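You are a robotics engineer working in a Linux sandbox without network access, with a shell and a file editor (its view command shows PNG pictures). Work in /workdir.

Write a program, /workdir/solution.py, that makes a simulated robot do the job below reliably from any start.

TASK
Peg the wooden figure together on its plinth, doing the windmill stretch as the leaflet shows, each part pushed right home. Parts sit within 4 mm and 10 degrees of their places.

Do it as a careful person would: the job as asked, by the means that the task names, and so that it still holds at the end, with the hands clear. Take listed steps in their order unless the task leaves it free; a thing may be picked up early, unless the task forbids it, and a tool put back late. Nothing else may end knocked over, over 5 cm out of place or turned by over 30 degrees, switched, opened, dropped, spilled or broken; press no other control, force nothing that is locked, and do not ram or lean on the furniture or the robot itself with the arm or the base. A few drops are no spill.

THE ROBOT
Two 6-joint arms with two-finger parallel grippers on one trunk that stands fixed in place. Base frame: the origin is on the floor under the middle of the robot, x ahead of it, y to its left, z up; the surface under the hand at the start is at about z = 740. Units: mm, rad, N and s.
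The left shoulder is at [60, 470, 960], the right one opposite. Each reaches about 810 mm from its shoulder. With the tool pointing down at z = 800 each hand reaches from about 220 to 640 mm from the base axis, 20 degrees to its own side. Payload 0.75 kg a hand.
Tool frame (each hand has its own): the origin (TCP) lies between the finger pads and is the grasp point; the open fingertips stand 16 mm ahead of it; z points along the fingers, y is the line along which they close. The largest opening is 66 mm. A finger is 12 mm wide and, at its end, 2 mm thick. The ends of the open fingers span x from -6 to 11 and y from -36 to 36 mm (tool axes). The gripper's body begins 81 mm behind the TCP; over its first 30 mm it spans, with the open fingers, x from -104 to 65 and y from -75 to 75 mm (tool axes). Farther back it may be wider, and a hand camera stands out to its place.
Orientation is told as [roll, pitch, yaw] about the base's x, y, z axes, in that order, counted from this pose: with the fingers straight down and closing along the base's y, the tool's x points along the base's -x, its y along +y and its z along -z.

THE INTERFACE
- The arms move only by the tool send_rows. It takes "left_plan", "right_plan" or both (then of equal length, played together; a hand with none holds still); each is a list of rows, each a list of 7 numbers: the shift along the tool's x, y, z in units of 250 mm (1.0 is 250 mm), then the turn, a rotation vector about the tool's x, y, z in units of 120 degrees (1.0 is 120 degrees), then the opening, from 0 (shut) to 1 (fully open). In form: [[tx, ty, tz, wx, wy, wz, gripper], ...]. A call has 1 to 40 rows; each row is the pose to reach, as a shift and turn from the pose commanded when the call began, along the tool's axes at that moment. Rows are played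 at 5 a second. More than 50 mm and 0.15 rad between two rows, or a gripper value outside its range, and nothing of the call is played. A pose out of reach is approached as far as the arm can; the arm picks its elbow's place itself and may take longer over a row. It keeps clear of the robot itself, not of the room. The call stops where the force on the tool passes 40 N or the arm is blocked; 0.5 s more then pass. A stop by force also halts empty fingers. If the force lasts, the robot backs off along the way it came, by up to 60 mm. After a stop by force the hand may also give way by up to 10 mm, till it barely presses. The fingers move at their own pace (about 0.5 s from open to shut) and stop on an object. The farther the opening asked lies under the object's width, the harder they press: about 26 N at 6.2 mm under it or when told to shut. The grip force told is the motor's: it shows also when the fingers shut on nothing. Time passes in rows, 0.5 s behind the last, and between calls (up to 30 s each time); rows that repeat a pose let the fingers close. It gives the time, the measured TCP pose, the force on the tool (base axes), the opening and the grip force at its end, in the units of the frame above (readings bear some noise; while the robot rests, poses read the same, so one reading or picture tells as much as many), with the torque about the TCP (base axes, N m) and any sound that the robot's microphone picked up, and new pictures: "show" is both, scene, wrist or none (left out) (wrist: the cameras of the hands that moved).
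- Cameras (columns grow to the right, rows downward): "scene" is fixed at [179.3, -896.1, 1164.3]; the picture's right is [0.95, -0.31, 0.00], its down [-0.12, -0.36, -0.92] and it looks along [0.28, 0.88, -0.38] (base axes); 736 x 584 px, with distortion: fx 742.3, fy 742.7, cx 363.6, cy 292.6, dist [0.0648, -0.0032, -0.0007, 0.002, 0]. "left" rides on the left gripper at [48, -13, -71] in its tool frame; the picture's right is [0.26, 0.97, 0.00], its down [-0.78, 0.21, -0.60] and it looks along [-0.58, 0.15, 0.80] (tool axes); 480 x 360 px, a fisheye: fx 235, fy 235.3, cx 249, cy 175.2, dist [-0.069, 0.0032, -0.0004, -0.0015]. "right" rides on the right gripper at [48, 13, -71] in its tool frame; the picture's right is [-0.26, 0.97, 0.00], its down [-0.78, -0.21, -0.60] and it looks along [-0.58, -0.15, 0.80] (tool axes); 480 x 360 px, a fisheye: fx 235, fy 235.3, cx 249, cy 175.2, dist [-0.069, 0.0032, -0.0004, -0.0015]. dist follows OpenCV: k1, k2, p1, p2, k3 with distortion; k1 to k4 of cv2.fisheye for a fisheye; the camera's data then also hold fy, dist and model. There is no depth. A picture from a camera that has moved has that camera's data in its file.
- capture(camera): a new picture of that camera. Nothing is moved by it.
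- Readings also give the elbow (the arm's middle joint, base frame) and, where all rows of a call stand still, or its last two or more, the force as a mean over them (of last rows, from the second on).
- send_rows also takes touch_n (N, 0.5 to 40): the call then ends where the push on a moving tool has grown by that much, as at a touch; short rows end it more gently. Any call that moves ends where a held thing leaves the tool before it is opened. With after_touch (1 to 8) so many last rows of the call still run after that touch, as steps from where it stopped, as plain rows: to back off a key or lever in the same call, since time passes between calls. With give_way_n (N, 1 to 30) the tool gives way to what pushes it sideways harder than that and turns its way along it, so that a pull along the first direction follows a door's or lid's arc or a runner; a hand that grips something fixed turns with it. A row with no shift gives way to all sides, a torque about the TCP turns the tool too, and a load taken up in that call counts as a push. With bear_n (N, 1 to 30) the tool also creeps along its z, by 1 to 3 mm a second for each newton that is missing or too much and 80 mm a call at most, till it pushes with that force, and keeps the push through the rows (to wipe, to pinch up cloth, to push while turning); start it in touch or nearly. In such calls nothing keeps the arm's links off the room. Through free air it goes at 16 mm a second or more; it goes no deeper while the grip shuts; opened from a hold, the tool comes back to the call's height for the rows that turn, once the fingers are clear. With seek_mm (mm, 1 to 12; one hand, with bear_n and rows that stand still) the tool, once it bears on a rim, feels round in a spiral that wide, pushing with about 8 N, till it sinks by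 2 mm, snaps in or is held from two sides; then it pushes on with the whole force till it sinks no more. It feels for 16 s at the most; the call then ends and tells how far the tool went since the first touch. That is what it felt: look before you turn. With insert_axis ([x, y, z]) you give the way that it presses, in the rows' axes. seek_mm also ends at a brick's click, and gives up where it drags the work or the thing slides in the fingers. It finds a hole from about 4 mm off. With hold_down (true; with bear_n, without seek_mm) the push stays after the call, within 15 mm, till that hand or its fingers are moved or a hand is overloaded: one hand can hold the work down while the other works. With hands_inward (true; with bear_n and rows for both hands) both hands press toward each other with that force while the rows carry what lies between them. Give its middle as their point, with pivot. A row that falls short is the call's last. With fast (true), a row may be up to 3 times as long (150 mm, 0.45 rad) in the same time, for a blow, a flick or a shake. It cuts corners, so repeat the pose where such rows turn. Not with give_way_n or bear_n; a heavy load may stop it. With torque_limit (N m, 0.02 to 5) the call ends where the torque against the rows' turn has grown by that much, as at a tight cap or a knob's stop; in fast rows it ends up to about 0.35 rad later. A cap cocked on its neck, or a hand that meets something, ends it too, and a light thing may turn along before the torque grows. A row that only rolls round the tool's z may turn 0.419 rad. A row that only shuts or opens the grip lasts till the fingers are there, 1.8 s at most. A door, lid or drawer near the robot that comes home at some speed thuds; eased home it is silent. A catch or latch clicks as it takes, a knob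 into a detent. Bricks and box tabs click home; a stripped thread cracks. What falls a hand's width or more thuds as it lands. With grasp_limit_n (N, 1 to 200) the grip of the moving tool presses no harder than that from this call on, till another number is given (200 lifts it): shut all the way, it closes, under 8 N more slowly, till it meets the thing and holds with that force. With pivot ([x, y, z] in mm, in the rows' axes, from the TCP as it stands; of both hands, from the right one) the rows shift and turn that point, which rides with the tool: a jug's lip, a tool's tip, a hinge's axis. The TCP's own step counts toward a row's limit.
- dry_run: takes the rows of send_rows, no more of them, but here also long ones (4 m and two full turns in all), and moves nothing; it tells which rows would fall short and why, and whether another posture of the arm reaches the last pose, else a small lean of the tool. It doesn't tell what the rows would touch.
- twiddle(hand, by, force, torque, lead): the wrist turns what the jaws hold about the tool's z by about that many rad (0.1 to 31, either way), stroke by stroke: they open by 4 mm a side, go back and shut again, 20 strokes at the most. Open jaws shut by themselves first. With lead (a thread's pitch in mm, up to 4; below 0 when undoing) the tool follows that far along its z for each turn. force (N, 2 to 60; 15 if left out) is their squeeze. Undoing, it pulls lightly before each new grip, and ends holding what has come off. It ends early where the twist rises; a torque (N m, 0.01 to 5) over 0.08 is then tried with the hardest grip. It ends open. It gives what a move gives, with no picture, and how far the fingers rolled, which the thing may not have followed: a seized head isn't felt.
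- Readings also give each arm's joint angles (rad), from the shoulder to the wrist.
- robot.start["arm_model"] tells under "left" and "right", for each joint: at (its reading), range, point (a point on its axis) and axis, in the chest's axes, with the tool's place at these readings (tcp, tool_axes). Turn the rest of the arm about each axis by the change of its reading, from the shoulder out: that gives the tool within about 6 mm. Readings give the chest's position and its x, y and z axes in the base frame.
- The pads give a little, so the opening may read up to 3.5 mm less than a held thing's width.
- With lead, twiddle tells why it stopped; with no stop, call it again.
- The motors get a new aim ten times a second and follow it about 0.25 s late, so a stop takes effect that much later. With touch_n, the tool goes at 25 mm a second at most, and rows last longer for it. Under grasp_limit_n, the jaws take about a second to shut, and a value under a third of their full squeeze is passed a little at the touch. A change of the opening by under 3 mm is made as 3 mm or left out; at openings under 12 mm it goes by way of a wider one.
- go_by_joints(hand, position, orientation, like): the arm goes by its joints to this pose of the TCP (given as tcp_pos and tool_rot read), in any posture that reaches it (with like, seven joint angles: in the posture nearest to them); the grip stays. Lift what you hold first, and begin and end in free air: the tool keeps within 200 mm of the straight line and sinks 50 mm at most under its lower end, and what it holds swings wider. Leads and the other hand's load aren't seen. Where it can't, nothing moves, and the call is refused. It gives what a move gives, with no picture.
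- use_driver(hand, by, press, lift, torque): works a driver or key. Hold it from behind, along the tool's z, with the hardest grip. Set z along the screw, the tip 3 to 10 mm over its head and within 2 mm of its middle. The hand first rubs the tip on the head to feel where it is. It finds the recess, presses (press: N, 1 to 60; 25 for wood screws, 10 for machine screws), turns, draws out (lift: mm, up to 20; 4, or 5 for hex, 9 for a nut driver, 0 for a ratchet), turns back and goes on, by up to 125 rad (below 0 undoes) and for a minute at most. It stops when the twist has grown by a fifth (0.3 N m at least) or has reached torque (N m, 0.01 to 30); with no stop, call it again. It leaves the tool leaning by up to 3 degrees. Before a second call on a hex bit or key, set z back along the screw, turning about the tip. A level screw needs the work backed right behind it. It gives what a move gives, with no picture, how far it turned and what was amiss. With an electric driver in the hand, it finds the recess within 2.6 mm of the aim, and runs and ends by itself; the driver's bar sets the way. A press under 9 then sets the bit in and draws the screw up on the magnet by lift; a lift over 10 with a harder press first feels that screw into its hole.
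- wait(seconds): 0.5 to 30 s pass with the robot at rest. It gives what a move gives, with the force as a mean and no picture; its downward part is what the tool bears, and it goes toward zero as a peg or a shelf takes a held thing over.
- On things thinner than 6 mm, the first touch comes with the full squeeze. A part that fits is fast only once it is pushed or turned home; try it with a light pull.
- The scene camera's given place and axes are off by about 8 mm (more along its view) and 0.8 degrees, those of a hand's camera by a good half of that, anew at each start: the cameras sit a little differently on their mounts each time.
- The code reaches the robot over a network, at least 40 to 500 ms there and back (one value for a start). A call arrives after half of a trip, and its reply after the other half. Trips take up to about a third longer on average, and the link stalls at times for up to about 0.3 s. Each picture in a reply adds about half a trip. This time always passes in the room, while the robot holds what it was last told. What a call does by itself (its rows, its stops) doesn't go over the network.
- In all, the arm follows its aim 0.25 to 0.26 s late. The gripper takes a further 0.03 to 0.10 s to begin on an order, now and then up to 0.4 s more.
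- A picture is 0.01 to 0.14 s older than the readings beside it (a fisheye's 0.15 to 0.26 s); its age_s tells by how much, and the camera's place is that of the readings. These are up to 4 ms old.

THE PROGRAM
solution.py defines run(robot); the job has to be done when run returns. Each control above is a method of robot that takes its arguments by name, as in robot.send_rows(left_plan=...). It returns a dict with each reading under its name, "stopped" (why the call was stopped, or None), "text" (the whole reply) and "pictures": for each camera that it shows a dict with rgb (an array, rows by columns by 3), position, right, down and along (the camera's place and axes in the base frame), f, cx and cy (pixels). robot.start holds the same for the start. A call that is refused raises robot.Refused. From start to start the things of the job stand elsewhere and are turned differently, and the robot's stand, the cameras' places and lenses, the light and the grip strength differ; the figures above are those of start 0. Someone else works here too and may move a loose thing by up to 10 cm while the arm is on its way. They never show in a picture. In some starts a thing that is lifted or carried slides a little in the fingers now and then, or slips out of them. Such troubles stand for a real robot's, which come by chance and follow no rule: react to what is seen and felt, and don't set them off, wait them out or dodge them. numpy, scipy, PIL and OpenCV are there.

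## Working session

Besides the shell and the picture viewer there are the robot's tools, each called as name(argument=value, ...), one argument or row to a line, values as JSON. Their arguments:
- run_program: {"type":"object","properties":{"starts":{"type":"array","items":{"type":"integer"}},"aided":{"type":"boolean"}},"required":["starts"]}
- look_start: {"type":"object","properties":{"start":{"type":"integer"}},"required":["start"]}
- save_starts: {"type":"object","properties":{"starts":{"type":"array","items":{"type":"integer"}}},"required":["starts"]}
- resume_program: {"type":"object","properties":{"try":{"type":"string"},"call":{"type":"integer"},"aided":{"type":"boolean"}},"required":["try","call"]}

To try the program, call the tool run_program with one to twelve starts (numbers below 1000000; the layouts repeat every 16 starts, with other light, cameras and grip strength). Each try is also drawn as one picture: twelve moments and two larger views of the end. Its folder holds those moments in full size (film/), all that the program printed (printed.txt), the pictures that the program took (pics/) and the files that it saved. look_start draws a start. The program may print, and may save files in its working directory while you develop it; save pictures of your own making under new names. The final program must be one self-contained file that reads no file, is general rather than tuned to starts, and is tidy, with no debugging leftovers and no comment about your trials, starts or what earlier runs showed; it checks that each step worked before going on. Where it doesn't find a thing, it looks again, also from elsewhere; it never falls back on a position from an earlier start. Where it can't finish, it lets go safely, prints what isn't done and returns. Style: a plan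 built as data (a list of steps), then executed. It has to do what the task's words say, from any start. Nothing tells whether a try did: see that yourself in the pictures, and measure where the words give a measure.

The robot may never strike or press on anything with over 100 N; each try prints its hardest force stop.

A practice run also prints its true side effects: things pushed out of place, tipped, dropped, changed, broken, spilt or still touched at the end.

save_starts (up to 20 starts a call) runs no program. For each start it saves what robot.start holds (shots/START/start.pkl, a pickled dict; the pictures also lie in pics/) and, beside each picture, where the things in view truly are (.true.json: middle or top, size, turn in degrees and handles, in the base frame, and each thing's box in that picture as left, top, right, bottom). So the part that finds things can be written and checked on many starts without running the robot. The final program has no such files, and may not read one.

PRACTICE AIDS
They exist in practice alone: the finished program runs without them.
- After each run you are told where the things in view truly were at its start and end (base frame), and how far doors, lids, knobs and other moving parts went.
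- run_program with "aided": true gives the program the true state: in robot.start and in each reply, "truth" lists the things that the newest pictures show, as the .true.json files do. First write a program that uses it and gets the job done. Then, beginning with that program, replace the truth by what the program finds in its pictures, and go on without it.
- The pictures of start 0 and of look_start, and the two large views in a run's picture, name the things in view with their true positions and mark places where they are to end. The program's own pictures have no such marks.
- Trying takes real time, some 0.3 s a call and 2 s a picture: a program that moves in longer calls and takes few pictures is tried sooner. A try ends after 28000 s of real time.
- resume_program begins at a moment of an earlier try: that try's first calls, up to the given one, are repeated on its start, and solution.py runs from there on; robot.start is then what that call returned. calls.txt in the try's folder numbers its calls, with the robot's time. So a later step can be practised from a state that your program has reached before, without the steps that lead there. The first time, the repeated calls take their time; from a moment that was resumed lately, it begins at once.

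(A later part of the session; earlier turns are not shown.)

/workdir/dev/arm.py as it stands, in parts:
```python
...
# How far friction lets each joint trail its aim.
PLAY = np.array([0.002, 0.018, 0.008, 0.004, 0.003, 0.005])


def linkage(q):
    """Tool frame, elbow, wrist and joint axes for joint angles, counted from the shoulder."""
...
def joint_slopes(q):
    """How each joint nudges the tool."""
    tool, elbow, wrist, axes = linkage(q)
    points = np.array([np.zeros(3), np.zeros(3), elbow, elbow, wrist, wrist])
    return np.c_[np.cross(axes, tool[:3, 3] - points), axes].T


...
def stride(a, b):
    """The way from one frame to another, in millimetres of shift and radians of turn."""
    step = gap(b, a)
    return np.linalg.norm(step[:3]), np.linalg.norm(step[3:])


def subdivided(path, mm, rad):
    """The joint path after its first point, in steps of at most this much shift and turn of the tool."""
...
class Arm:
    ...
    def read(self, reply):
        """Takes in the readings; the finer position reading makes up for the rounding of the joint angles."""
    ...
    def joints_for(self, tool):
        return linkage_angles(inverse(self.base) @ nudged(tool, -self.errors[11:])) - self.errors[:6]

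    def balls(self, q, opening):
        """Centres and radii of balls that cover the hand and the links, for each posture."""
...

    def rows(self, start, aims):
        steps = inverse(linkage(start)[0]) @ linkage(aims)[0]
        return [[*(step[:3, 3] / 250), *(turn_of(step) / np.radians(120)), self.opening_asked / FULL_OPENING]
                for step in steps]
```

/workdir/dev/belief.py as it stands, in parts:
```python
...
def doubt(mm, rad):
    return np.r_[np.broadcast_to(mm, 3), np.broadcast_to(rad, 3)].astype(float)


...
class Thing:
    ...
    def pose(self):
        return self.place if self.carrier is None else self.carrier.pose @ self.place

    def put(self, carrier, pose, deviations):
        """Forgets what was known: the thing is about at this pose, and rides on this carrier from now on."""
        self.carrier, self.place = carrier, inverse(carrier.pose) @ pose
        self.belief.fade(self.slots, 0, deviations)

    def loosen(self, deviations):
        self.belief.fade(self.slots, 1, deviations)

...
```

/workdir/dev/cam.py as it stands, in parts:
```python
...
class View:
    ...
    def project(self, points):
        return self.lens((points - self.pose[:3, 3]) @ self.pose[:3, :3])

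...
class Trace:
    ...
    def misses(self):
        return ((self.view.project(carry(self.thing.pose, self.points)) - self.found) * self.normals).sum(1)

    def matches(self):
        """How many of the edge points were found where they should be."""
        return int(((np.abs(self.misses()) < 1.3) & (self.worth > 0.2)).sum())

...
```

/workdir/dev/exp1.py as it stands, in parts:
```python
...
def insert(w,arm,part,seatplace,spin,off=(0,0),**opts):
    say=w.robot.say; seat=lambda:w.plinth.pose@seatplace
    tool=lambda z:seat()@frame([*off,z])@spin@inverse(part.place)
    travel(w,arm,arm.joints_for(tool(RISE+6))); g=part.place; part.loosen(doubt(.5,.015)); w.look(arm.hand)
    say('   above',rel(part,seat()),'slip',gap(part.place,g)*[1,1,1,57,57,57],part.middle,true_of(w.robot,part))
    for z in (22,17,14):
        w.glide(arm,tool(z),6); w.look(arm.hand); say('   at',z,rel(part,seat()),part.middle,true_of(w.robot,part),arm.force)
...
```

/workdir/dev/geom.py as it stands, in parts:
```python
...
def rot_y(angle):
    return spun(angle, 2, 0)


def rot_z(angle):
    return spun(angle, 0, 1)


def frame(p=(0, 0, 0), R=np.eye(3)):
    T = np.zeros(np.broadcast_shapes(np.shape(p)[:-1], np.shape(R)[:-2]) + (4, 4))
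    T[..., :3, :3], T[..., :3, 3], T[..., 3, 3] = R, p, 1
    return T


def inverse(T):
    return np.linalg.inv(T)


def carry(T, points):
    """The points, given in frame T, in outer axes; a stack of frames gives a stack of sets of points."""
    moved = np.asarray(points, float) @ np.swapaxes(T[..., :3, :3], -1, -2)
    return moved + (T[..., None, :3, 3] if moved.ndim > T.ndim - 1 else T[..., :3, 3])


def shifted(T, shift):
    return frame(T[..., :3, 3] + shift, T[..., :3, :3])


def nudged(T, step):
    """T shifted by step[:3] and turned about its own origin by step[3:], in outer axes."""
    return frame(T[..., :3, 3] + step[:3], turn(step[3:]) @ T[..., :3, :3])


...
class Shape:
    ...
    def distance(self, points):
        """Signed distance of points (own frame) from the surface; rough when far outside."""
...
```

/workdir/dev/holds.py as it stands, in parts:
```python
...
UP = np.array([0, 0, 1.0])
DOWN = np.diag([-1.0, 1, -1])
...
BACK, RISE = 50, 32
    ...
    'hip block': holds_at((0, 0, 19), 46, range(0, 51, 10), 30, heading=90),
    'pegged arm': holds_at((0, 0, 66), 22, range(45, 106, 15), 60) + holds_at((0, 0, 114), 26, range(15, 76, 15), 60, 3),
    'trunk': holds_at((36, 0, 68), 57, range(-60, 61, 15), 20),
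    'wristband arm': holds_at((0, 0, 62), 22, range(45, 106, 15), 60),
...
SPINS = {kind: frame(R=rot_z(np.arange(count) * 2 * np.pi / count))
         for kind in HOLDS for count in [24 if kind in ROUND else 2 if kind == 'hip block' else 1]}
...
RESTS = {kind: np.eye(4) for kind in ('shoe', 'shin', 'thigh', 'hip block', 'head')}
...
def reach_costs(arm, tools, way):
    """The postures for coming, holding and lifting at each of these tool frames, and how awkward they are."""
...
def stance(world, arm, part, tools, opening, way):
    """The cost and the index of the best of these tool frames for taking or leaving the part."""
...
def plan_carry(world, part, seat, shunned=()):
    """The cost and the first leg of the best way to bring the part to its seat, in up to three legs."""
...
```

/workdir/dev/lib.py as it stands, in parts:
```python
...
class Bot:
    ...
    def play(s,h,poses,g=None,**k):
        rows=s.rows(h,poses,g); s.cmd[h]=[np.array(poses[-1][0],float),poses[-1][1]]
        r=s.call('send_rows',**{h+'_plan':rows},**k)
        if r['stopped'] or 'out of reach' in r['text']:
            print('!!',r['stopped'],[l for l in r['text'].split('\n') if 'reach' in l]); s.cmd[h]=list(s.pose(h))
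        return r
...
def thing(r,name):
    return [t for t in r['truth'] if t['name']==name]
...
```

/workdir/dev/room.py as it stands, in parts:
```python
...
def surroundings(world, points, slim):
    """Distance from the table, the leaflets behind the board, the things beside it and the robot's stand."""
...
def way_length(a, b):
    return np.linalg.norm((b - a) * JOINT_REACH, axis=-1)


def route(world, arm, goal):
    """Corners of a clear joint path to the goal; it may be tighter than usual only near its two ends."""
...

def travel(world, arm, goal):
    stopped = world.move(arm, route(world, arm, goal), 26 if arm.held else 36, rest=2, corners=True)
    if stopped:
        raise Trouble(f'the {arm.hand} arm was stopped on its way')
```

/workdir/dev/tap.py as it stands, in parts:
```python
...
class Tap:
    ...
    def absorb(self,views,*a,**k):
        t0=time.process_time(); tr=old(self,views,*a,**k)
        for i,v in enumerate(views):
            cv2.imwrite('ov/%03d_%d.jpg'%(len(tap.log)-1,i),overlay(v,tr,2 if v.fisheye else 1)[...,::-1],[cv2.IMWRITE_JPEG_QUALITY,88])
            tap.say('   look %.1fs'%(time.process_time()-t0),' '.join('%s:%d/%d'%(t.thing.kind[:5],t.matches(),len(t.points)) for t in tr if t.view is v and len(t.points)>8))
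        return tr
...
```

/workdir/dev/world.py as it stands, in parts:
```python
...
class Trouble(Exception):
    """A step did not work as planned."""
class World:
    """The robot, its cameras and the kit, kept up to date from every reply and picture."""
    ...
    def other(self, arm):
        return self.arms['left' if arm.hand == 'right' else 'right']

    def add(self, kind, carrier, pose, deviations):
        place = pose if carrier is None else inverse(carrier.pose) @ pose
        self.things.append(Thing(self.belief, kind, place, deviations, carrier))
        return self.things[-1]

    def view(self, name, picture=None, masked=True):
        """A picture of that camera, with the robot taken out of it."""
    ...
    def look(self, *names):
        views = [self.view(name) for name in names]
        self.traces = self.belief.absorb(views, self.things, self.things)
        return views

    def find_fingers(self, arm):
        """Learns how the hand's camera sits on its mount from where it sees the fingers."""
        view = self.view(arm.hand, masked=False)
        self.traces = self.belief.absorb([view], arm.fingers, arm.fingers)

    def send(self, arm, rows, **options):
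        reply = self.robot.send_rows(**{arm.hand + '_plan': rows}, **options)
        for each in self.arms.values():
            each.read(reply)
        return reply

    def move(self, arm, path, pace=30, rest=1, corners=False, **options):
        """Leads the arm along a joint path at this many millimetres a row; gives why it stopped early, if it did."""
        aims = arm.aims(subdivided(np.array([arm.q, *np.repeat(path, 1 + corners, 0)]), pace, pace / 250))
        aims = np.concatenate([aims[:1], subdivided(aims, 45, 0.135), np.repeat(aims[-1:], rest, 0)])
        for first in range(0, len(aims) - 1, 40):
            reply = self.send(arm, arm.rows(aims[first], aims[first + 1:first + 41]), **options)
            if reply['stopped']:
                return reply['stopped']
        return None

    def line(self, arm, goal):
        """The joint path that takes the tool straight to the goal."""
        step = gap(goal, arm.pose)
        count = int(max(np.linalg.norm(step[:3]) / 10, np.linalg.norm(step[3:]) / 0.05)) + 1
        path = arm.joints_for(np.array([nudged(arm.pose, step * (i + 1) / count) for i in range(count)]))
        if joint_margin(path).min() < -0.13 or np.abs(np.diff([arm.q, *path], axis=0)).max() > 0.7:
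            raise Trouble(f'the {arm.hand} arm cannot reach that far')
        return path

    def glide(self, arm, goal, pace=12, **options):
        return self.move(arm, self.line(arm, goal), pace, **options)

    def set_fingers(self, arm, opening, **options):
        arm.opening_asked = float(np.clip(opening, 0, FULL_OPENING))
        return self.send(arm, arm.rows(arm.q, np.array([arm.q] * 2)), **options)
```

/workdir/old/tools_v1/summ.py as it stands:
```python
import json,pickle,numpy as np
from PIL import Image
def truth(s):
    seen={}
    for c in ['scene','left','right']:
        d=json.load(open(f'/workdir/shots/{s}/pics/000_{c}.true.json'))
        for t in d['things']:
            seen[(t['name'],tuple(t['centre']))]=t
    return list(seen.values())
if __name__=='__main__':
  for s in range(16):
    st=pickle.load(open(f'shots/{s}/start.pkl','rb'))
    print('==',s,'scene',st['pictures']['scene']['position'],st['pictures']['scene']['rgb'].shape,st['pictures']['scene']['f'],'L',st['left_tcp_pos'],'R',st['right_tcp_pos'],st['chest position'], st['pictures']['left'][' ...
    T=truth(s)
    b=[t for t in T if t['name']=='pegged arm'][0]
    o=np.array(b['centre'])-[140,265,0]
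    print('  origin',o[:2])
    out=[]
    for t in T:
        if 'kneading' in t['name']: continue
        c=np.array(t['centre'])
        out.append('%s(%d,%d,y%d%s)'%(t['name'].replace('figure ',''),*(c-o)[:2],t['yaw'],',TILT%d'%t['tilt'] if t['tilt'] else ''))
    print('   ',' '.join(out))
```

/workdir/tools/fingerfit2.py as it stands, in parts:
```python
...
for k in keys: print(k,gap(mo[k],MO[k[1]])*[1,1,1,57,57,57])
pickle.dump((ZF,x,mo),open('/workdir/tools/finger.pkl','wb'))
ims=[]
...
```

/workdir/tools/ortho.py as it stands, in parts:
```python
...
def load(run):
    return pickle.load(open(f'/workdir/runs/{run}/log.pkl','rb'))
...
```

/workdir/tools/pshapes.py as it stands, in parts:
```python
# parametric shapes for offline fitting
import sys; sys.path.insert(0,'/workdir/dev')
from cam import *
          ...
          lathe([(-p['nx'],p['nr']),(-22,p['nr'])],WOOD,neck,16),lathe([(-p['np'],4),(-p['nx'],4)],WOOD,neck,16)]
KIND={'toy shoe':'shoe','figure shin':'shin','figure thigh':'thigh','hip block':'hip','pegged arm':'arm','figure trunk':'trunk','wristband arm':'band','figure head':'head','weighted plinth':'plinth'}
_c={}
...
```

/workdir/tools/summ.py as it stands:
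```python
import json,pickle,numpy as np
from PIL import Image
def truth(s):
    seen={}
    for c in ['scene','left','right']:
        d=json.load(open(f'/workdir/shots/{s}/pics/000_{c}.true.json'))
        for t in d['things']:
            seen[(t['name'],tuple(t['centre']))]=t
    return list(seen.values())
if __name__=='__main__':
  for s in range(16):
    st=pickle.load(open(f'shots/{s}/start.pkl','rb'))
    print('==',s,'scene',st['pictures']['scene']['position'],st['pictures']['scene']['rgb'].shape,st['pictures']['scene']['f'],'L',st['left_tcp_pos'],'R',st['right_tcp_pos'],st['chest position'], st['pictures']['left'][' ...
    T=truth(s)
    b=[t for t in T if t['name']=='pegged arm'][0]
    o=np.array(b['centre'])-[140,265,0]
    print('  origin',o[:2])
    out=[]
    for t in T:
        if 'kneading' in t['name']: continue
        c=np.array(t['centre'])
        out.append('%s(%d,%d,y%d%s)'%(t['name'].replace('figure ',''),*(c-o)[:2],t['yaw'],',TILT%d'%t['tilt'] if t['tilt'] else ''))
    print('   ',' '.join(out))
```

```bash
cd /workdir && sed -i "s/RESTS\['trunk'\] = .*/RESTS['trunk'] = frame([0, 0, 7.45], rot_y(np.radians(28.85)))/; s/range(-60, 61, 15), 20)/range(-45, 46, 15), 20)/" dev/holds.py && python3 - <<'EOF'
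p='/workdir/dev/arm.py'; s=open(p).read()
s=s.replace("""PLAY = np.array([0.002, 0.018, 0.008, 0.004, 0.003, 0.005])
""","""PLAY = np.array([0.002, 0.018, 0.008, 0.004, 0.003, 0.005])
# How hard each joint pushes, in N mm for each radian that it trails.
STIFFNESS = np.array([130, 250, 300, 38, 85, 10]) * 1000.0
""")
s=s.replace("""    def rows(self, start, aims):""","""    def strain(self, force):
        \"\"\"How far the joints' aims must lead for the tool to push with this force.\"\"\"
        return joint_slopes(self.q)[:3].T @ force / STIFFNESS

    def rows(self, start, aims):""")
open(p,'w').write(s)
p='/workdir/dev/world.py'; s=open(p).read()
old=s[s.index("    def move(self"):s.index("    def line(self")]
new='''    def play(self, arm, aims):
        """Sends the joint aims after the first, which is the present one; gives why the arm stopped early, if it did."""
        for first in range(0, len(aims) - 1, 40):
            stopped = self.send(arm, arm.rows(aims[first], aims[first + 1:first + 41]))['stopped']
            if stopped:
                arm.slack = np.zeros(6)
                return stopped
        return None

    def move(self, arm, path, pace=30, rest=1, corners=False):
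        """Leads the arm along a joint path at this many millimetres a row."""
        aims = arm.aims(subdivided(np.array([arm.q, *np.repeat(path, 1 + corners, 0)]), pace, pace / 250))
        if self.play(arm, np.concatenate([aims[:1], subdivided(aims, 45, 0.135), np.repeat(aims[-1:], rest, 0)])):
            raise Trouble(f'the {arm.hand} arm was stopped on its way')

'''
s=s.replace(old,new)
s=s.replace('''    def glide(self, arm, goal, pace=12, **options):
        return self.move(arm, self.line(arm, goal), pace, **options)''','''    def glide(self, arm, goal, pace=12):
        self.move(arm, self.line(arm, goal), pace)''')
open(p,'w').write(s)
p='/workdir/dev/room.py'; s=open(p).read()
old=s[s.index("def travel("):]
new='''def travel(world, arm, goal):
    world.move(arm, route(world, arm, goal), 26 if arm.held else 36, rest=2, corners=True)
'''
open(p,'w').write(s.replace(old,new))
EOF
cat > dev/handle.py <<'EOF'
from holds import *

# ---------------------------------------------------------------- taking, setting down and pegging


def park(world, arm):
    goal = arm.joints_for(frame([270, arm.side * 470, 1060], DOWN))
    if way_length(arm.q, goal) > 40:
        travel(world, arm, goal)


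def steer(world, arm, goal, within, tries=4):
    """Glides to the tool frame that goal() gives, looking and correcting till it is this near."""
    for _ in range(tries):
        world.glide(arm, goal(), 8)
        world.look(arm.hand)
        shift, angle = stride(arm.pose, goal())
        if shift + 30 * angle < within:
            return True
    return False


def take(world, part, leg):
    arm, hold = leg.arm, leg.hold

    def tool(back):
        return part.pose @ leg.spin @ hold.tool @ frame([0, 0, -back])

    park(world, world.other(arm))
    arm.opening_asked = hold.opening
    travel(world, arm, arm.joints_for(tool(BACK)))
    world.look(arm.hand)
    steer(world, arm, lambda: tool(22), 4, 2)
    steer(world, arm, lambda: tool(0), 1.8)
    world.set_fingers(arm, 0)
    world.set_fingers(arm, 0)
    part.put(arm, part.pose, doubt(2, 0.04))
    arm.held = part
    world.look(arm.hand)
    world.glide(arm, shifted(arm.pose, UP * RISE), 6)
    part.loosen(doubt(1, 0.03))
    world.look(arm.hand)


def bring_over(world, arm, goal, way, height):
    """Carries the held part over the pose that goal() gives; gives the tool frame for each height above it."""
    part, spins = arm.held, SPINS[arm.held.kind]
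    _, best = stance(world, arm, part, goal() @ spins @ inverse(part.place), arm.opening + 12, way)
    if best is None:
        raise Trouble(f'the {part.kind} lies badly in the hand')

    def tool(above):
        return shifted(goal(), way * above) @ spins[best] @ inverse(part.place)

    travel(world, arm, arm.joints_for(tool(RISE + 6)))
    part.loosen(doubt(0.7, 0.02))
    world.look(arm.hand, 'scene')
    steer(world, arm, lambda: tool(height + 8), 3, 2)
    for drop in (2, 1, 0.5, 0):
        world.glide(arm, tool(height + drop), 6)
        world.look(arm.hand, 'scene')
        miss = gap(tool(height), arm.pose)
        if np.linalg.norm(np.cross(miss[:3], way)) + 30 * np.linalg.norm(miss[3:]) < 1:
            break
    return tool


def press(world, arm, goal, way, forces):
    """Leads the tool straight to the goal, pushes on along the way with each force in turn, and eases off."""
    free = arm.force
    aims = arm.aims(subdivided(np.array([arm.q, *world.line(arm, goal)]), 2.5, 0.02))
    felt = np.zeros(3)
    for force in forces:
        lead = aims[-1] + arm.strain(force * way - felt) * (0.8 if felt.any() else 1)
        if world.play(arm, np.concatenate([aims, subdivided(np.array([aims[-1], lead]), 5, 0.02), [lead] * 3])):
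            return
        aims, felt = lead[None], free - arm.force
    world.play(arm, np.concatenate([aims, subdivided(np.array([aims[0], arm.q + arm.slack]), 8, 0.04), [arm.q + arm.slack] * 2]))


def let_go(world, arm, carrier):
    part = arm.held
    world.set_fingers(arm, arm.opening + 16)
    part.put(carrier, part.pose, doubt(1.5, 0.03))
    arm.held = None
    world.glide(arm, arm.pose @ frame([0, 0, -BACK]))
    world.look(arm.hand, 'scene')


def set_down(world, arm, pose):
    place = inverse(world.board.pose) @ pose
    tool = bring_over(world, arm, lambda: world.board.pose @ place, UP, 5)
    press(world, arm, tool(-0.5), -UP, [3])
    let_go(world, arm, world.board)


def peg_on(world, arm, seat):
    part, way = arm.held, seat()[:3, 2]
    tool = bring_over(world, arm, seat, way, 14)
    press(world, arm, tool(0), -way, [6, 12, 18, 24] if way[2] > 0.5 else [2, 4, 6])
    part.loosen(doubt(2, 0.06))
    world.plinth.loosen(doubt([1, 1, 0], [0, 0, 0.01]))
    world.look(arm.hand, 'scene')
    let_go(world, arm, world.plinth)
EOF
cat > dev/job.py <<'EOF'
from handle import *

# ---------------------------------------------------------------- the job


class Step:
    """Peg a part of this kind at this place on the plinth; its holes, in its own frame, go on these steps' parts."""

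    def __init__(self, name, kind, place, holes):
        self.name, self.kind, self.place, self.holes = name, kind, place, holes


ORIGIN = (0, 0, 0)
STEPS = [
    Step('left shoe', 'shoe', frame([55, 33, 18]), {}),
    Step('right shoe', 'shoe', frame([55, -33, 18]), {}),
    Step('left shin', 'shin', frame([55, 33, 42]), {'left shoe': ORIGIN}),
    Step('right shin', 'shin', frame([55, -33, 42]), {'right shoe': ORIGIN}),
    Step('left thigh', 'thigh', frame([55, 33, 108]), {'left shin': ORIGIN}),
    Step('right thigh', 'thigh', frame([55, -33, 108]), {'right shin': ORIGIN}),
    Step('hip block', 'hip block', frame([55, 0, 178]), {'left thigh': (0, 33, 0), 'right thigh': (0, -33, 0)}),
    Step('pegged arm', 'pegged arm', frame([-45, 0, 18]), {}),
    Step('trunk', 'trunk', frame([-45, 0, 152]), {'pegged arm': ORIGIN, 'hip block': (100, 0, 60)}),
    Step('wristband arm', 'wristband arm', frame([-45, 0, 258]), {'trunk': ORIGIN}),
    Step('head', 'head', frame([-74, 0, 209.4], rot_y(-np.pi / 2)), {'trunk': ORIGIN}),
]
PLACES = {step.name: step.place for step in STEPS}


def seat_of(world, step, built):
    """Where the step's part belongs, as the parts under it really stand."""
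    seat = world.plinth.pose @ step.place
    if not step.holes:
        return seat
    holes = carry(seat, list(step.holes.values()))
    pegs = np.array([carry(built[name].pose, carry(inverse(PLACES[name]) @ step.place, hole) * (1, step.kind != 'hip block', 1))
                     for name, hole in step.holes.items()])
    if len(pegs) == 2:
        a, b = holes[1] - holes[0], pegs[1] - pegs[0]
        seat = nudged(seat, np.r_[0, 0, 0, np.cross(a, b)[2] / (a[:2] @ a[:2]) * UP])
    return shifted(seat, (pegs - carry(seat, list(step.holes.values()))).mean(0))


def do_step(world, step, built):
    def seat():
        return seat_of(world, step, built)

    for _ in range(4):
        loose = [thing for thing in world.things if thing.kind == step.kind and thing.carrier is world.board]
        plans = [(*plan_carry(world, part, seat()), part) for part in loose]
        _, leg, part = min(plans, key=lambda plan: plan[0])
        if leg is None:
            raise Trouble(f'no way to carry the {step.name}')
        take(world, part, leg)
        if leg.rest is None:
            peg_on(world, leg.arm, seat)
            built[step.name] = part
            return
        set_down(world, leg.arm, leg.rest)
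EOF
cat > tools/build.py <<'EOF'
"""Concatenates the modules into one file."""
import re,sys,os
ORDER=['geom','cam','kit','belief','arm','world','room','holds','find','handle','job']
def build():
    out=[]
    for m in ORDER:
        p=f'/workdir/dev/{m}.py'
        if os.path.exists(p): out.append(re.sub(r'^from (%s) import \*\n+'%'|'.join(ORDER),'',open(p).read(),flags=re.M).strip('\n'))
    return '\n\n\n'.join(out)+'\n'
if __name__=='__main__':
    s=build(); open('/workdir/dev/built.py','w').write(s)
    if 'final' in sys.argv: open('/workdir/solution.py','w').write(s)
    print(len(s.splitlines()),'lines')
EOF
cat > dev/harness.py <<'EOF'
"""Development only: runs the built program with logging."""
import pickle, time, os, traceback, numpy as np, cv2
import built as B
from built import *
KIND={'toy shoe':'shoe','figure shin':'shin','figure thigh':'thigh','hip block':'hip block','pegged arm':'pegged arm','figure trunk':'trunk','wristband arm':'wristband arm','figure head':'head','weighted plinth':'plinth'}
np.set_printoptions(precision=1,suppress=True,linewidth=200)
class Tap:
    def __init__(s,robot):
        s._r=robot; s.start=robot.start; s.Refused=robot.Refused; s.log=[('start',{},robot.start)]; s.last=robot.start; s.f=open('notes.txt','w'); s.goal=None; s.truth=robot.start.get('truth',[]); s.time=0
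    def __getattr__(s,name):
        def call(**k):
            r=getattr(s._r,name)(**k); s.log.append((name,k,r)); s.last=r; s.time=r.get('time',s.time)
            if r.get('truth'): s.truth=r['truth']
            if r.get('stopped'): s.say('   STOP',r['stopped'])
            if name=='send_rows':
                x=[l for l in r['text'].split('\n') if l and not l.startswith(('left','right','chest','time'))]
                if x: s.say('   TEXT',x)
            return r
        return call
    def say(s,*a): print('[%d]'%(len(s.log)-1),*a,file=s.f,flush=True)
    def save(s):
        for _,_,r in s.log:
            for p in r.get('pictures',{}).values():
                if getattr(p['rgb'],'ndim',0)==3: p['rgb']=cv2.imencode('.png',np.asarray(p['rgb']))[1].tobytes()
        pickle.dump(s.log,open('log.pkl','wb'))
def truth_pose(t):
    k=KIND[t['name']]; R=rot_z(np.radians(t['yaw']+90))
    p=np.array(t['centre'])-R@(SHAPES[k].centre if k!='trunk' else [38,0,0]); p[2]=t['foot_top_z'][0]
    return frame(p,R)
def overlay(view,traces,s=2):
    im=cv2.resize(view.rgb,None,fx=s,fy=s,interpolation=cv2.INTER_CUBIC)
    edge=cv2.resize(view.clear,None,fx=s,fy=s,interpolation=cv2.INTER_NEAREST); im[cv2.morphologyEx(edge,cv2.MORPH_GRADIENT,np.ones((2,2)))>0]=(0,160,160)
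    for t in traces:
        if t.view is not view or not len(t.points): continue
        ok=(np.abs(t.misses())<1.3)&(t.worth>.2)
        for u,g in zip(np.rint((view.project(carry(t.thing.pose,t.points))+.5)*s-.5).astype(int),ok):
            cv2.rectangle(im,(int(u[0]),int(u[1])),(int(u[0])+1,int(u[1])+1),(0,255,0) if g else (255,0,255),-1)
    return im
def rel(pose,seat):
    T=inverse(seat)@pose
    return np.r_[T[:3,3],np.degrees([T[0,2],T[1,2],np.arctan2(T[1,0],T[0,0])])]
def true_of(tap,part):
    c=[t for t in tap.truth if KIND.get(t['name'])==part.kind]
    if not c: return ''
    t=min(c,key=lambda t:np.linalg.norm(t['centre']-part.middle)); return 'true %s yaw%d tilt%d foot%d'%(np.array(t['centre']).astype(int),t['yaw']+90,t['tilt'],t['foot_top_z'][0])
def wrap(owner,name,before=None,after=None):
    old=getattr(owner,name)
    def new(*a,**k):
        if before: before(*a,**k)
        r=old(*a,**k)
        if after: after(r,*a,**k)
        return r
    setattr(owner,name,new)
def instrument(tap):
    os.makedirs('ov',exist_ok=True); S=dict(part=None,goal=None,press=False)
    def state(): 
        p=S['part']
        if p is None: return ''
        s='%s mid%s'%(p.kind,p.middle)
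        if S['goal']: s+=' rel%s'%rel(p.pose,S['goal']())
        elif not isinstance(p.carrier,Arm): s+=' tilt%.1f'%np.degrees(np.arccos(min(1,p.pose[2,2])))
        if isinstance(p.carrier,Arm): s+=' grip%s'%(gap(p.place,S['grip'])*[1,1,1,57,57,57])
        return s
    def absorbed(tr,self,views,*a,**k):
        for i,v in enumerate(views):
            cv2.imwrite('ov/%03d_%d.jpg'%(len(tap.log)-1,i),overlay(v,tr,2 if v.fisheye else 1)[...,::-1],[cv2.IMWRITE_JPEG_QUALITY,85])
        m=' '.join('%d/%d'%(t.matches(),len(t.points)) for t in tr if t.thing is S['part'])
        bad=' '.join('%s:%d/%d'%(t.thing.kind[:6],t.matches(),len(t.points)) for t in tr if t.thing is not S['part'] and len(t.points)>30 and t.matches()<.3*len(t.points))
        tap.say('   look',m,state(),true_of(tap,S['part']) if S['part'] else '','BAD '+bad if bad else '')
    wrap(Belief,'absorb',after=absorbed)
    def taking(w,part,leg,*a):
        S.update(part=part,goal=None,grip=inverse(leg.spin@leg.hold.tool))
        tap.say('== take',part.kind,leg.arm.hand,'tilt',leg.hold.tilt,'flip'*leg.hold.flip,'at',leg.hold.at,'t=%d'%tap.time,'->','seat' if leg.rest is None else leg.rest[:3,3])
    wrap(B,'take',taking,lambda r,w,part,leg,*a:tap.say('   holds',leg.arm.opening,tap.last.get(leg.arm.hand+'_grip_force')))
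    wrap(B,'bring_over',lambda w,arm,goal,*a:(S.update(goal=goal),tap.say(' - bring')))
    wrap(B,'press',lambda w,arm,*a,**k:S.update(press=True,free=arm.force),lambda *a,**k:S.update(press=False))
    wrap(B,'let_go',lambda *a:tap.say(' - let go'),lambda r,w,*a:tap.say('   plinth',rel(w.plinth.pose,w.board.pose),true_of(tap,w.plinth)))
    wrap(World,'play',after=lambda r,w,arm,*a:S['press'] and tap.say('   press',arm.force-S['free'],'open',arm.opening,state()))
    return S
def aided_world(tap):
    w=World(tap); T=tap.start['truth']
    o=[np.array(t['centre'])-[140,265,72] for t in T if t['name']=='pegged arm'][0]
    w.board=w.add('board',None,frame(o),doubt([8,8,5],[1e-4,1e-4,.02])); w.plinth=w.add('plinth',w.board,frame(o),doubt([1,1,.1],[1e-4,1e-4,.01]))
    for t in T:
        if t['name'] in KIND and not t['tilt'] and t['name']!='weighted plinth': w.add(KIND[t['name']],w.board,truth_pose(t),doubt([3,3,.3],[.005,.005,.1]))
    for a in w.arms.values(): w.find_fingers(a)
    w.belief.absorb([w.view(c,p) for c,p in tap.start['pictures'].items()],w.things,w.things)
    return w
def run_aided(robot):
    tap=Tap(robot); instrument(tap)
    try:
        w=aided_world(tap); built={}
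        for step in STEPS: B.do_step(w,step,built)
        for a in w.arms.values(): park(w,a)
    except Exception: tap.say(traceback.format_exc()); print('FAILED')
    finally: tap.save()
EOF
cat > solution.py <<'EOF'
import sys; sys.path.insert(0,'/workdir/dev')
from harness import run_aided as run
EOF
python3 tools/build.py
cat > tools/plantest.py <<'EOF'
import sys; sys.path[:0]=['/workdir/dev','/workdir/tools']
from harness import *
from summ import truth
def world_of(s):
    class F: pass
    f=F(); f.start=pickle.load(open(f'/workdir/shots/{s}/start.pkl','rb')); w=World(f); T=truth(s)
    o=[np.array(t['centre'])-[140,265,72] for t in T if t['name']=='pegged arm'][0]
    w.board=w.add('board',None,frame(o),doubt(1,.01)); w.plinth=w.add('plinth',w.board,frame(o),doubt(1,.01))
    for t in T:
        if t['name'] in KIND and t['name']!='weighted plinth':
            k=KIND[t['name']]; P=truth_pose(t)
            if t['tilt'] and k=='trunk':
                P=frame(R=rot_z(np.radians(t['yaw']+90)))@RESTS[k]; P=shifted(P,(np.array(t['centre'])-carry(P,[38,0,58.5]))*[1,1,0]+[0,0,749])
            elif t['tilt']: continue
            w.add(k,w.board,P,doubt(1,.01))
    return w
if __name__=='__main__':
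  for s in map(int,sys.argv[1:]):
    w=world_of(s); out=[]; t0=time.time()
    for step in STEPS:
        seat=w.plinth.pose@step.place; txt=step.kind[:4]+':'
        for n in range(4):
            ps=[p for p in w.things if p.kind==step.kind and p.carrier is w.board]
            if not ps: part=w.add(step.kind,w.board,np.eye(4),doubt(1,.01)); txt+='?'; break
            cost,leg,part=min([(*plan_carry(w,p,seat),p) for p in ps],key=lambda x:x[0])
            if leg is None: txt+='NONE'; break
            txt+='%s%d%s'%(leg.arm.hand[0].upper(),leg.hold.tilt,'f'*leg.hold.flip)+('(%.0f)'%cost if n==0 else '')
            if leg.rest is None: break
            part.put(w.board,leg.rest,doubt(1,.01))
        out.append(txt); part.put(w.plinth,seat,doubt(1,.01))
    print(s,*out,'%.0fs'%(time.time()-t0),flush=True)
EOF
(python3 tools/plantest.py 0 1 2 3 4 5 6 7 > /tmp/p1 2>&1 &  python3 tools/plantest.py 8 9 10 11 12 13 14 15 > /tmp/p2 2>&1; wait); cat /tmp/p1 /tmp/p2
```

```text
1299 lines
0 shoe:R15(6) shoe:R15f(8) shin:R45(2) shin:R30(3) thig:L45(1) thig:R45(2) hip :R20(2) pegg:L60(3) trun:L30(13)R0 wris:R45(2) head:NONE 18s
1 shoe:L0f(45)R15 shoe:? shin:R45(2) shin:R45(7) thig:R45(1) thig:NONE hip :R30(14) pegg:L60(7) trun:L45(30)R0fR15 wris:R60(2) head:R30(2) 4s
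2 shoe:R0(7) shoe:R-15(9) shin:R45(2) shin:L30(13)R45 thig:R45(2) thig:R45(3) hip :R0(3) pegg:L60(5) trun:R30(5) wris:R45(2) head:R45(9) 3s
3 shoe:R45(9) shoe:? shin:R45(2) shin:R45(5) thig:R45(3) thig:L0(12)R30 hip :NONE pegg:L60(7) trun:L45(31)R0fR15 wris:R60(2) head:R30(2) 3s
4 shoe:R15(9) shoe:R15f(8) shin:R30(2) shin:R45(2) thig:R45(2) thig:L15(11)R30 hip :NONE pegg:L45(5) trun:L30f(18)R45 wris:R45(2) head:R30(2) 3s
5 shoe:L45(12) shoe:? shin:L30(2) shin:R45(2) thig:R45(1) thig:L30(6) hip :NONE pegg:L60(2) trun:L30(3) wris:R60(2) head:L30(2) 2s
6 shoe:R45(13) shoe:? shin:R45(2) shin:R60(9) thig:R45(1) thig:L15(12)R45 hip :NONE pegg:L45(5) trun:L45(30)R-15fR30 wris:R45(2) head:R30(2) 4s
7 shoe:L15f(29)R15 shoe:NONE shin:R45(2) shin:L15(13)R30 thig:L45(1) thig:? hip :R40(7) pegg:L45(3) trun:L30(25)R45f wris:R60(2) head:R30(2) 4s
8 shoe:R15(7) shoe:R0f(12) shin:R45(2) shin:R45(3) thig:R45(2) thig:R45(6) hip :R10(8) pegg:L60(8) trun:R45(8) wris:R60(2) head:R30(2) 18s
9 shoe:R30f(10) shoe:R15(9) shin:R30(2) shin:L45(24)R45 thig:L45(1) thig:R45(5) hip :R10(19)R40 pegg:L60(3) trun:L15f(26)R-15fR30 wris:R45(2) head:R30(2) 4s
10 shoe:R-15(18)R45 shoe:R0(14) shin:R45(2) shin:L0(12)R45 thig:L45(1) thig:R45(2) hip :R30(4) pegg:L45(3) trun:NONE wris:R60(2) head:L30(1) 5s
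11 shoe:R15(8) shoe:L0(16)R15 shin:R45(2) shin:R15(3) thig:R30(2) thig:? hip :R20(3) pegg:L60(5) trun:R30(5) wris:R45(2) head:R30(2) 3s
12 shoe:R-15(18)R45 shoe:NONE shin:R45(2) shin:L15(12)R45 thig:R45(1) thig:NONE hip :R10(19)R40 pegg:L45(3) trun:L0f(26)R-15fR30 wris:R60(2) head:R15(2) 5s
13 shoe:NONE shoe:NONE shin:R45(2) shin:L45(21)R45 thig:R45(2) thig:R45(5) hip :R0(4) pegg:L60(5) trun:R30(5) wris:R45(2) head:R30(2) 3s
14 shoe:R15(9) shoe:R-15(13) shin:R45(2) shin:R45(5) thig:L45(1) thig:? hip :R10(2) pegg:L60(3) trun:R0(7) wris:R45(2) head:L30(1) 4s
15 shoe:R15(6) shoe:L-15(16)R15 shin:R30(1) shin:R45(2) thig:R45(1) thig:NONE hip :R20(2) pegg:L45(5) trun:L30f(18)R45 wris:R45(2) head:R45(19) 3s
```

```bash
cd /workdir && cat > /tmp/d.py <<'EOF'
import sys; sys.path[:0]=['/workdir/dev','/workdir/tools']
from plantest import *
def why(w,arm,part,tool,opening,way):
    q,c=reach_costs(arm,tool[None],way); q=q[0]
    pts,rad=arm.balls(np.concatenate([q,(q[:1]+q[1:])/2]),opening); out={}
    for nm,m in (('P',rad>0),('F',rad==0)):
        p=pts[:,m]; r=rad[m]
        d={'sur':(surroundings(w,p,r==0)-r).min()}
        for t in w.things:
            if t is not part: d[t.kind+'%d'%w.things.index(t)]=(t.distance(p)-r).min()
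        k=min(d,key=d.get); out[nm]='%s:%.0f'%(k,d[k])
    return c[0],out
def show(s,n,which=None):
    w=world_of(s)
    for step in STEPS[:n]:
        if which is not None and step.kind==STEPS[n].kind: w.add(step.kind,w.plinth,w.plinth.pose@step.place,doubt(1,.01)); continue
        ps=[p for p in w.things if p.kind==step.kind and p.carrier is w.board]
        (ps[0] if ps else w.add(step.kind,w.board,np.eye(4),doubt(1,.01))).put(w.plinth,w.plinth.pose@step.place,doubt(1,.01))
    step=STEPS[n]; part=[p for p in w.things if p.kind==step.kind and p.carrier is w.board][which or 0]
    pose,way=(w.plinth.pose@step.place,(w.plinth.pose@step.place)[:3,2]) if step.kind=='head' else (part.pose,UP)
    print('==',s,step.name,pose[:3,3]); res=[]
    for arm in w.arms.values():
        for h in HOLDS[part.kind]:
            tools=pose@SPINS[part.kind]@h.tool; c=reach_costs(arm,tools,way)[1]
            for i in np.flatnonzero(np.isfinite(c)):
                cc,o=why(w,arm,part,tools[i],h.opening,way); res.append((min(float(o['P'].split(':')[1])-5,float(o['F'].split(':')[1])),arm.hand,h.tilt,h.flip,int(i),round(cc,1),o))
    print(len(res),'reachable')
    for r in sorted(res,key=lambda r:-r[0])[:3]: print('  ',r)
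show(0,10); show(1,5,1); show(3,6); show(5,6); show(7,1,1); show(10,8); show(12,1,0); show(12,5,0); show(13,0,0); show(13,0,1); show(15,5,0)
EOF
python3 /tmp/d.py
```

```text
== 0 head [ 336.  -125.   958.4]
316 reachable
   (27.0, 'left', 15, False, 13, np.float64(4.7), {'P': 'sur:44', 'F': 'trunk10:27'})
   (27.0, 'right', 0, False, 0, np.float64(1.3), {'P': 'sur:55', 'F': 'trunk10:27'})
   (27.0, 'right', 0, True, 12, np.float64(1.3), {'P': 'sur:55', 'F': 'trunk10:27'})
== 1 right thigh [ 692. -135.  749.]
15 reachable
   (-2.0, 'right', 45, False, 15, np.float64(4.5), {'P': 'thigh13:3', 'F': 'shin4:17'})
   (-3.0, 'right', 45, False, 16, np.float64(5.7), {'P': 'shin4:2', 'F': 'shin4:10'})
   (-5.0, 'right', 45, True, 16, np.float64(5.8), {'P': 'shin4:0', 'F': 'shin4:8'})
== 3 hip block [ 668. -153.  749.]
0 reachable
== 5 hip block [ 591. -124.  749.]
6 reachable
   (-14.0, 'right', 30, False, 1, np.float64(5.4), {'P': 'wristband arm10:-9', 'F': 'board0:4'})
   (-17.0, 'right', 30, True, 1, np.float64(5.4), {'P': 'wristband arm10:-12', 'F': 'board0:8'})
   (-23.0, 'right', 40, False, 1, np.float64(5.0), {'P': 'wristband arm10:-18', 'F': 'board0:4'})
== 7 right shoe [ 561.5 -345.9  749. ]
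14 reachable
   (-2.0, 'right', -30, False, 0, np.float64(0.7), {'P': 'sur:3', 'F': 'wristband arm10:0'})
   (-2.0, 'right', -30, True, 0, np.float64(0.8), {'P': 'sur:4', 'F': 'wristband arm10:-2'})
   (-5.0, 'right', 45, True, 0, np.float64(5.1), {'P': 'board0:10', 'F': 'wristband arm10:-5'})
== 10 trunk [510. 100. 749.]
6 reachable
   (24.0, 'left', 30, False, 0, np.float64(0.5), {'P': 'hip block8:29', 'F': 'hip block8:46'})
   (24.0, 'left', 30, True, 0, np.float64(0.7), {'P': 'hip block8:29', 'F': 'thigh6:47'})
   (24.0, 'left', 45, False, 0, np.float64(0.8), {'P': 'head12:29', 'F': 'thigh6:47'})
== 12 right shoe [593.7 -78.7 749. ]
0 reachable
== 12 right thigh [646. 133. 749.]
40 reachable
   (-13.0, 'left', 75, False, 12, np.float64(4.9), {'P': 'trunk10:-8', 'F': 'pegged arm9:-8'})
   (-15.0, 'left', 60, False, 13, np.float64(4.3), {'P': 'trunk10:-10', 'F': 'pegged arm9:-9'})
   (-16.0, 'left', 60, True, 12, np.float64(5.2), {'P': 'pegged arm9:-11', 'F': 'pegged arm9:-10'})
== 13 left shoe [569.7 -99.7 749. ]
0 reachable
== 13 left shoe [ 410.7 -462.7  749. ]
14 reachable
   (0.0, 'right', -15, False, 0, np.float64(0.5), {'P': 'shin5:15', 'F': 'thigh7:0'})
   (0.0, 'right', 0, False, 0, np.float64(0.4), {'P': 'thigh7:8', 'F': 'thigh7:0'})
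   (0.0, 'right', 0, True, 0, np.float64(0.3), {'P': 'thigh7:8', 'F': 'thigh7:0'})
== 15 right thigh [651. 137. 749.]
40 reachable
   (-2.0, 'left', 75, False, 23, np.float64(5.4), {'P': 'trunk10:3', 'F': 'trunk10:2'})
   (-8.0, 'left', 60, False, 20, np.float64(4.2), {'P': 'pegged arm9:14', 'F': 'pegged arm9:-8'})
   (-8.0, 'left', 75, False, 20, np.float64(5.9), {'P': 'sur:17', 'F': 'pegged arm9:-8'})
```

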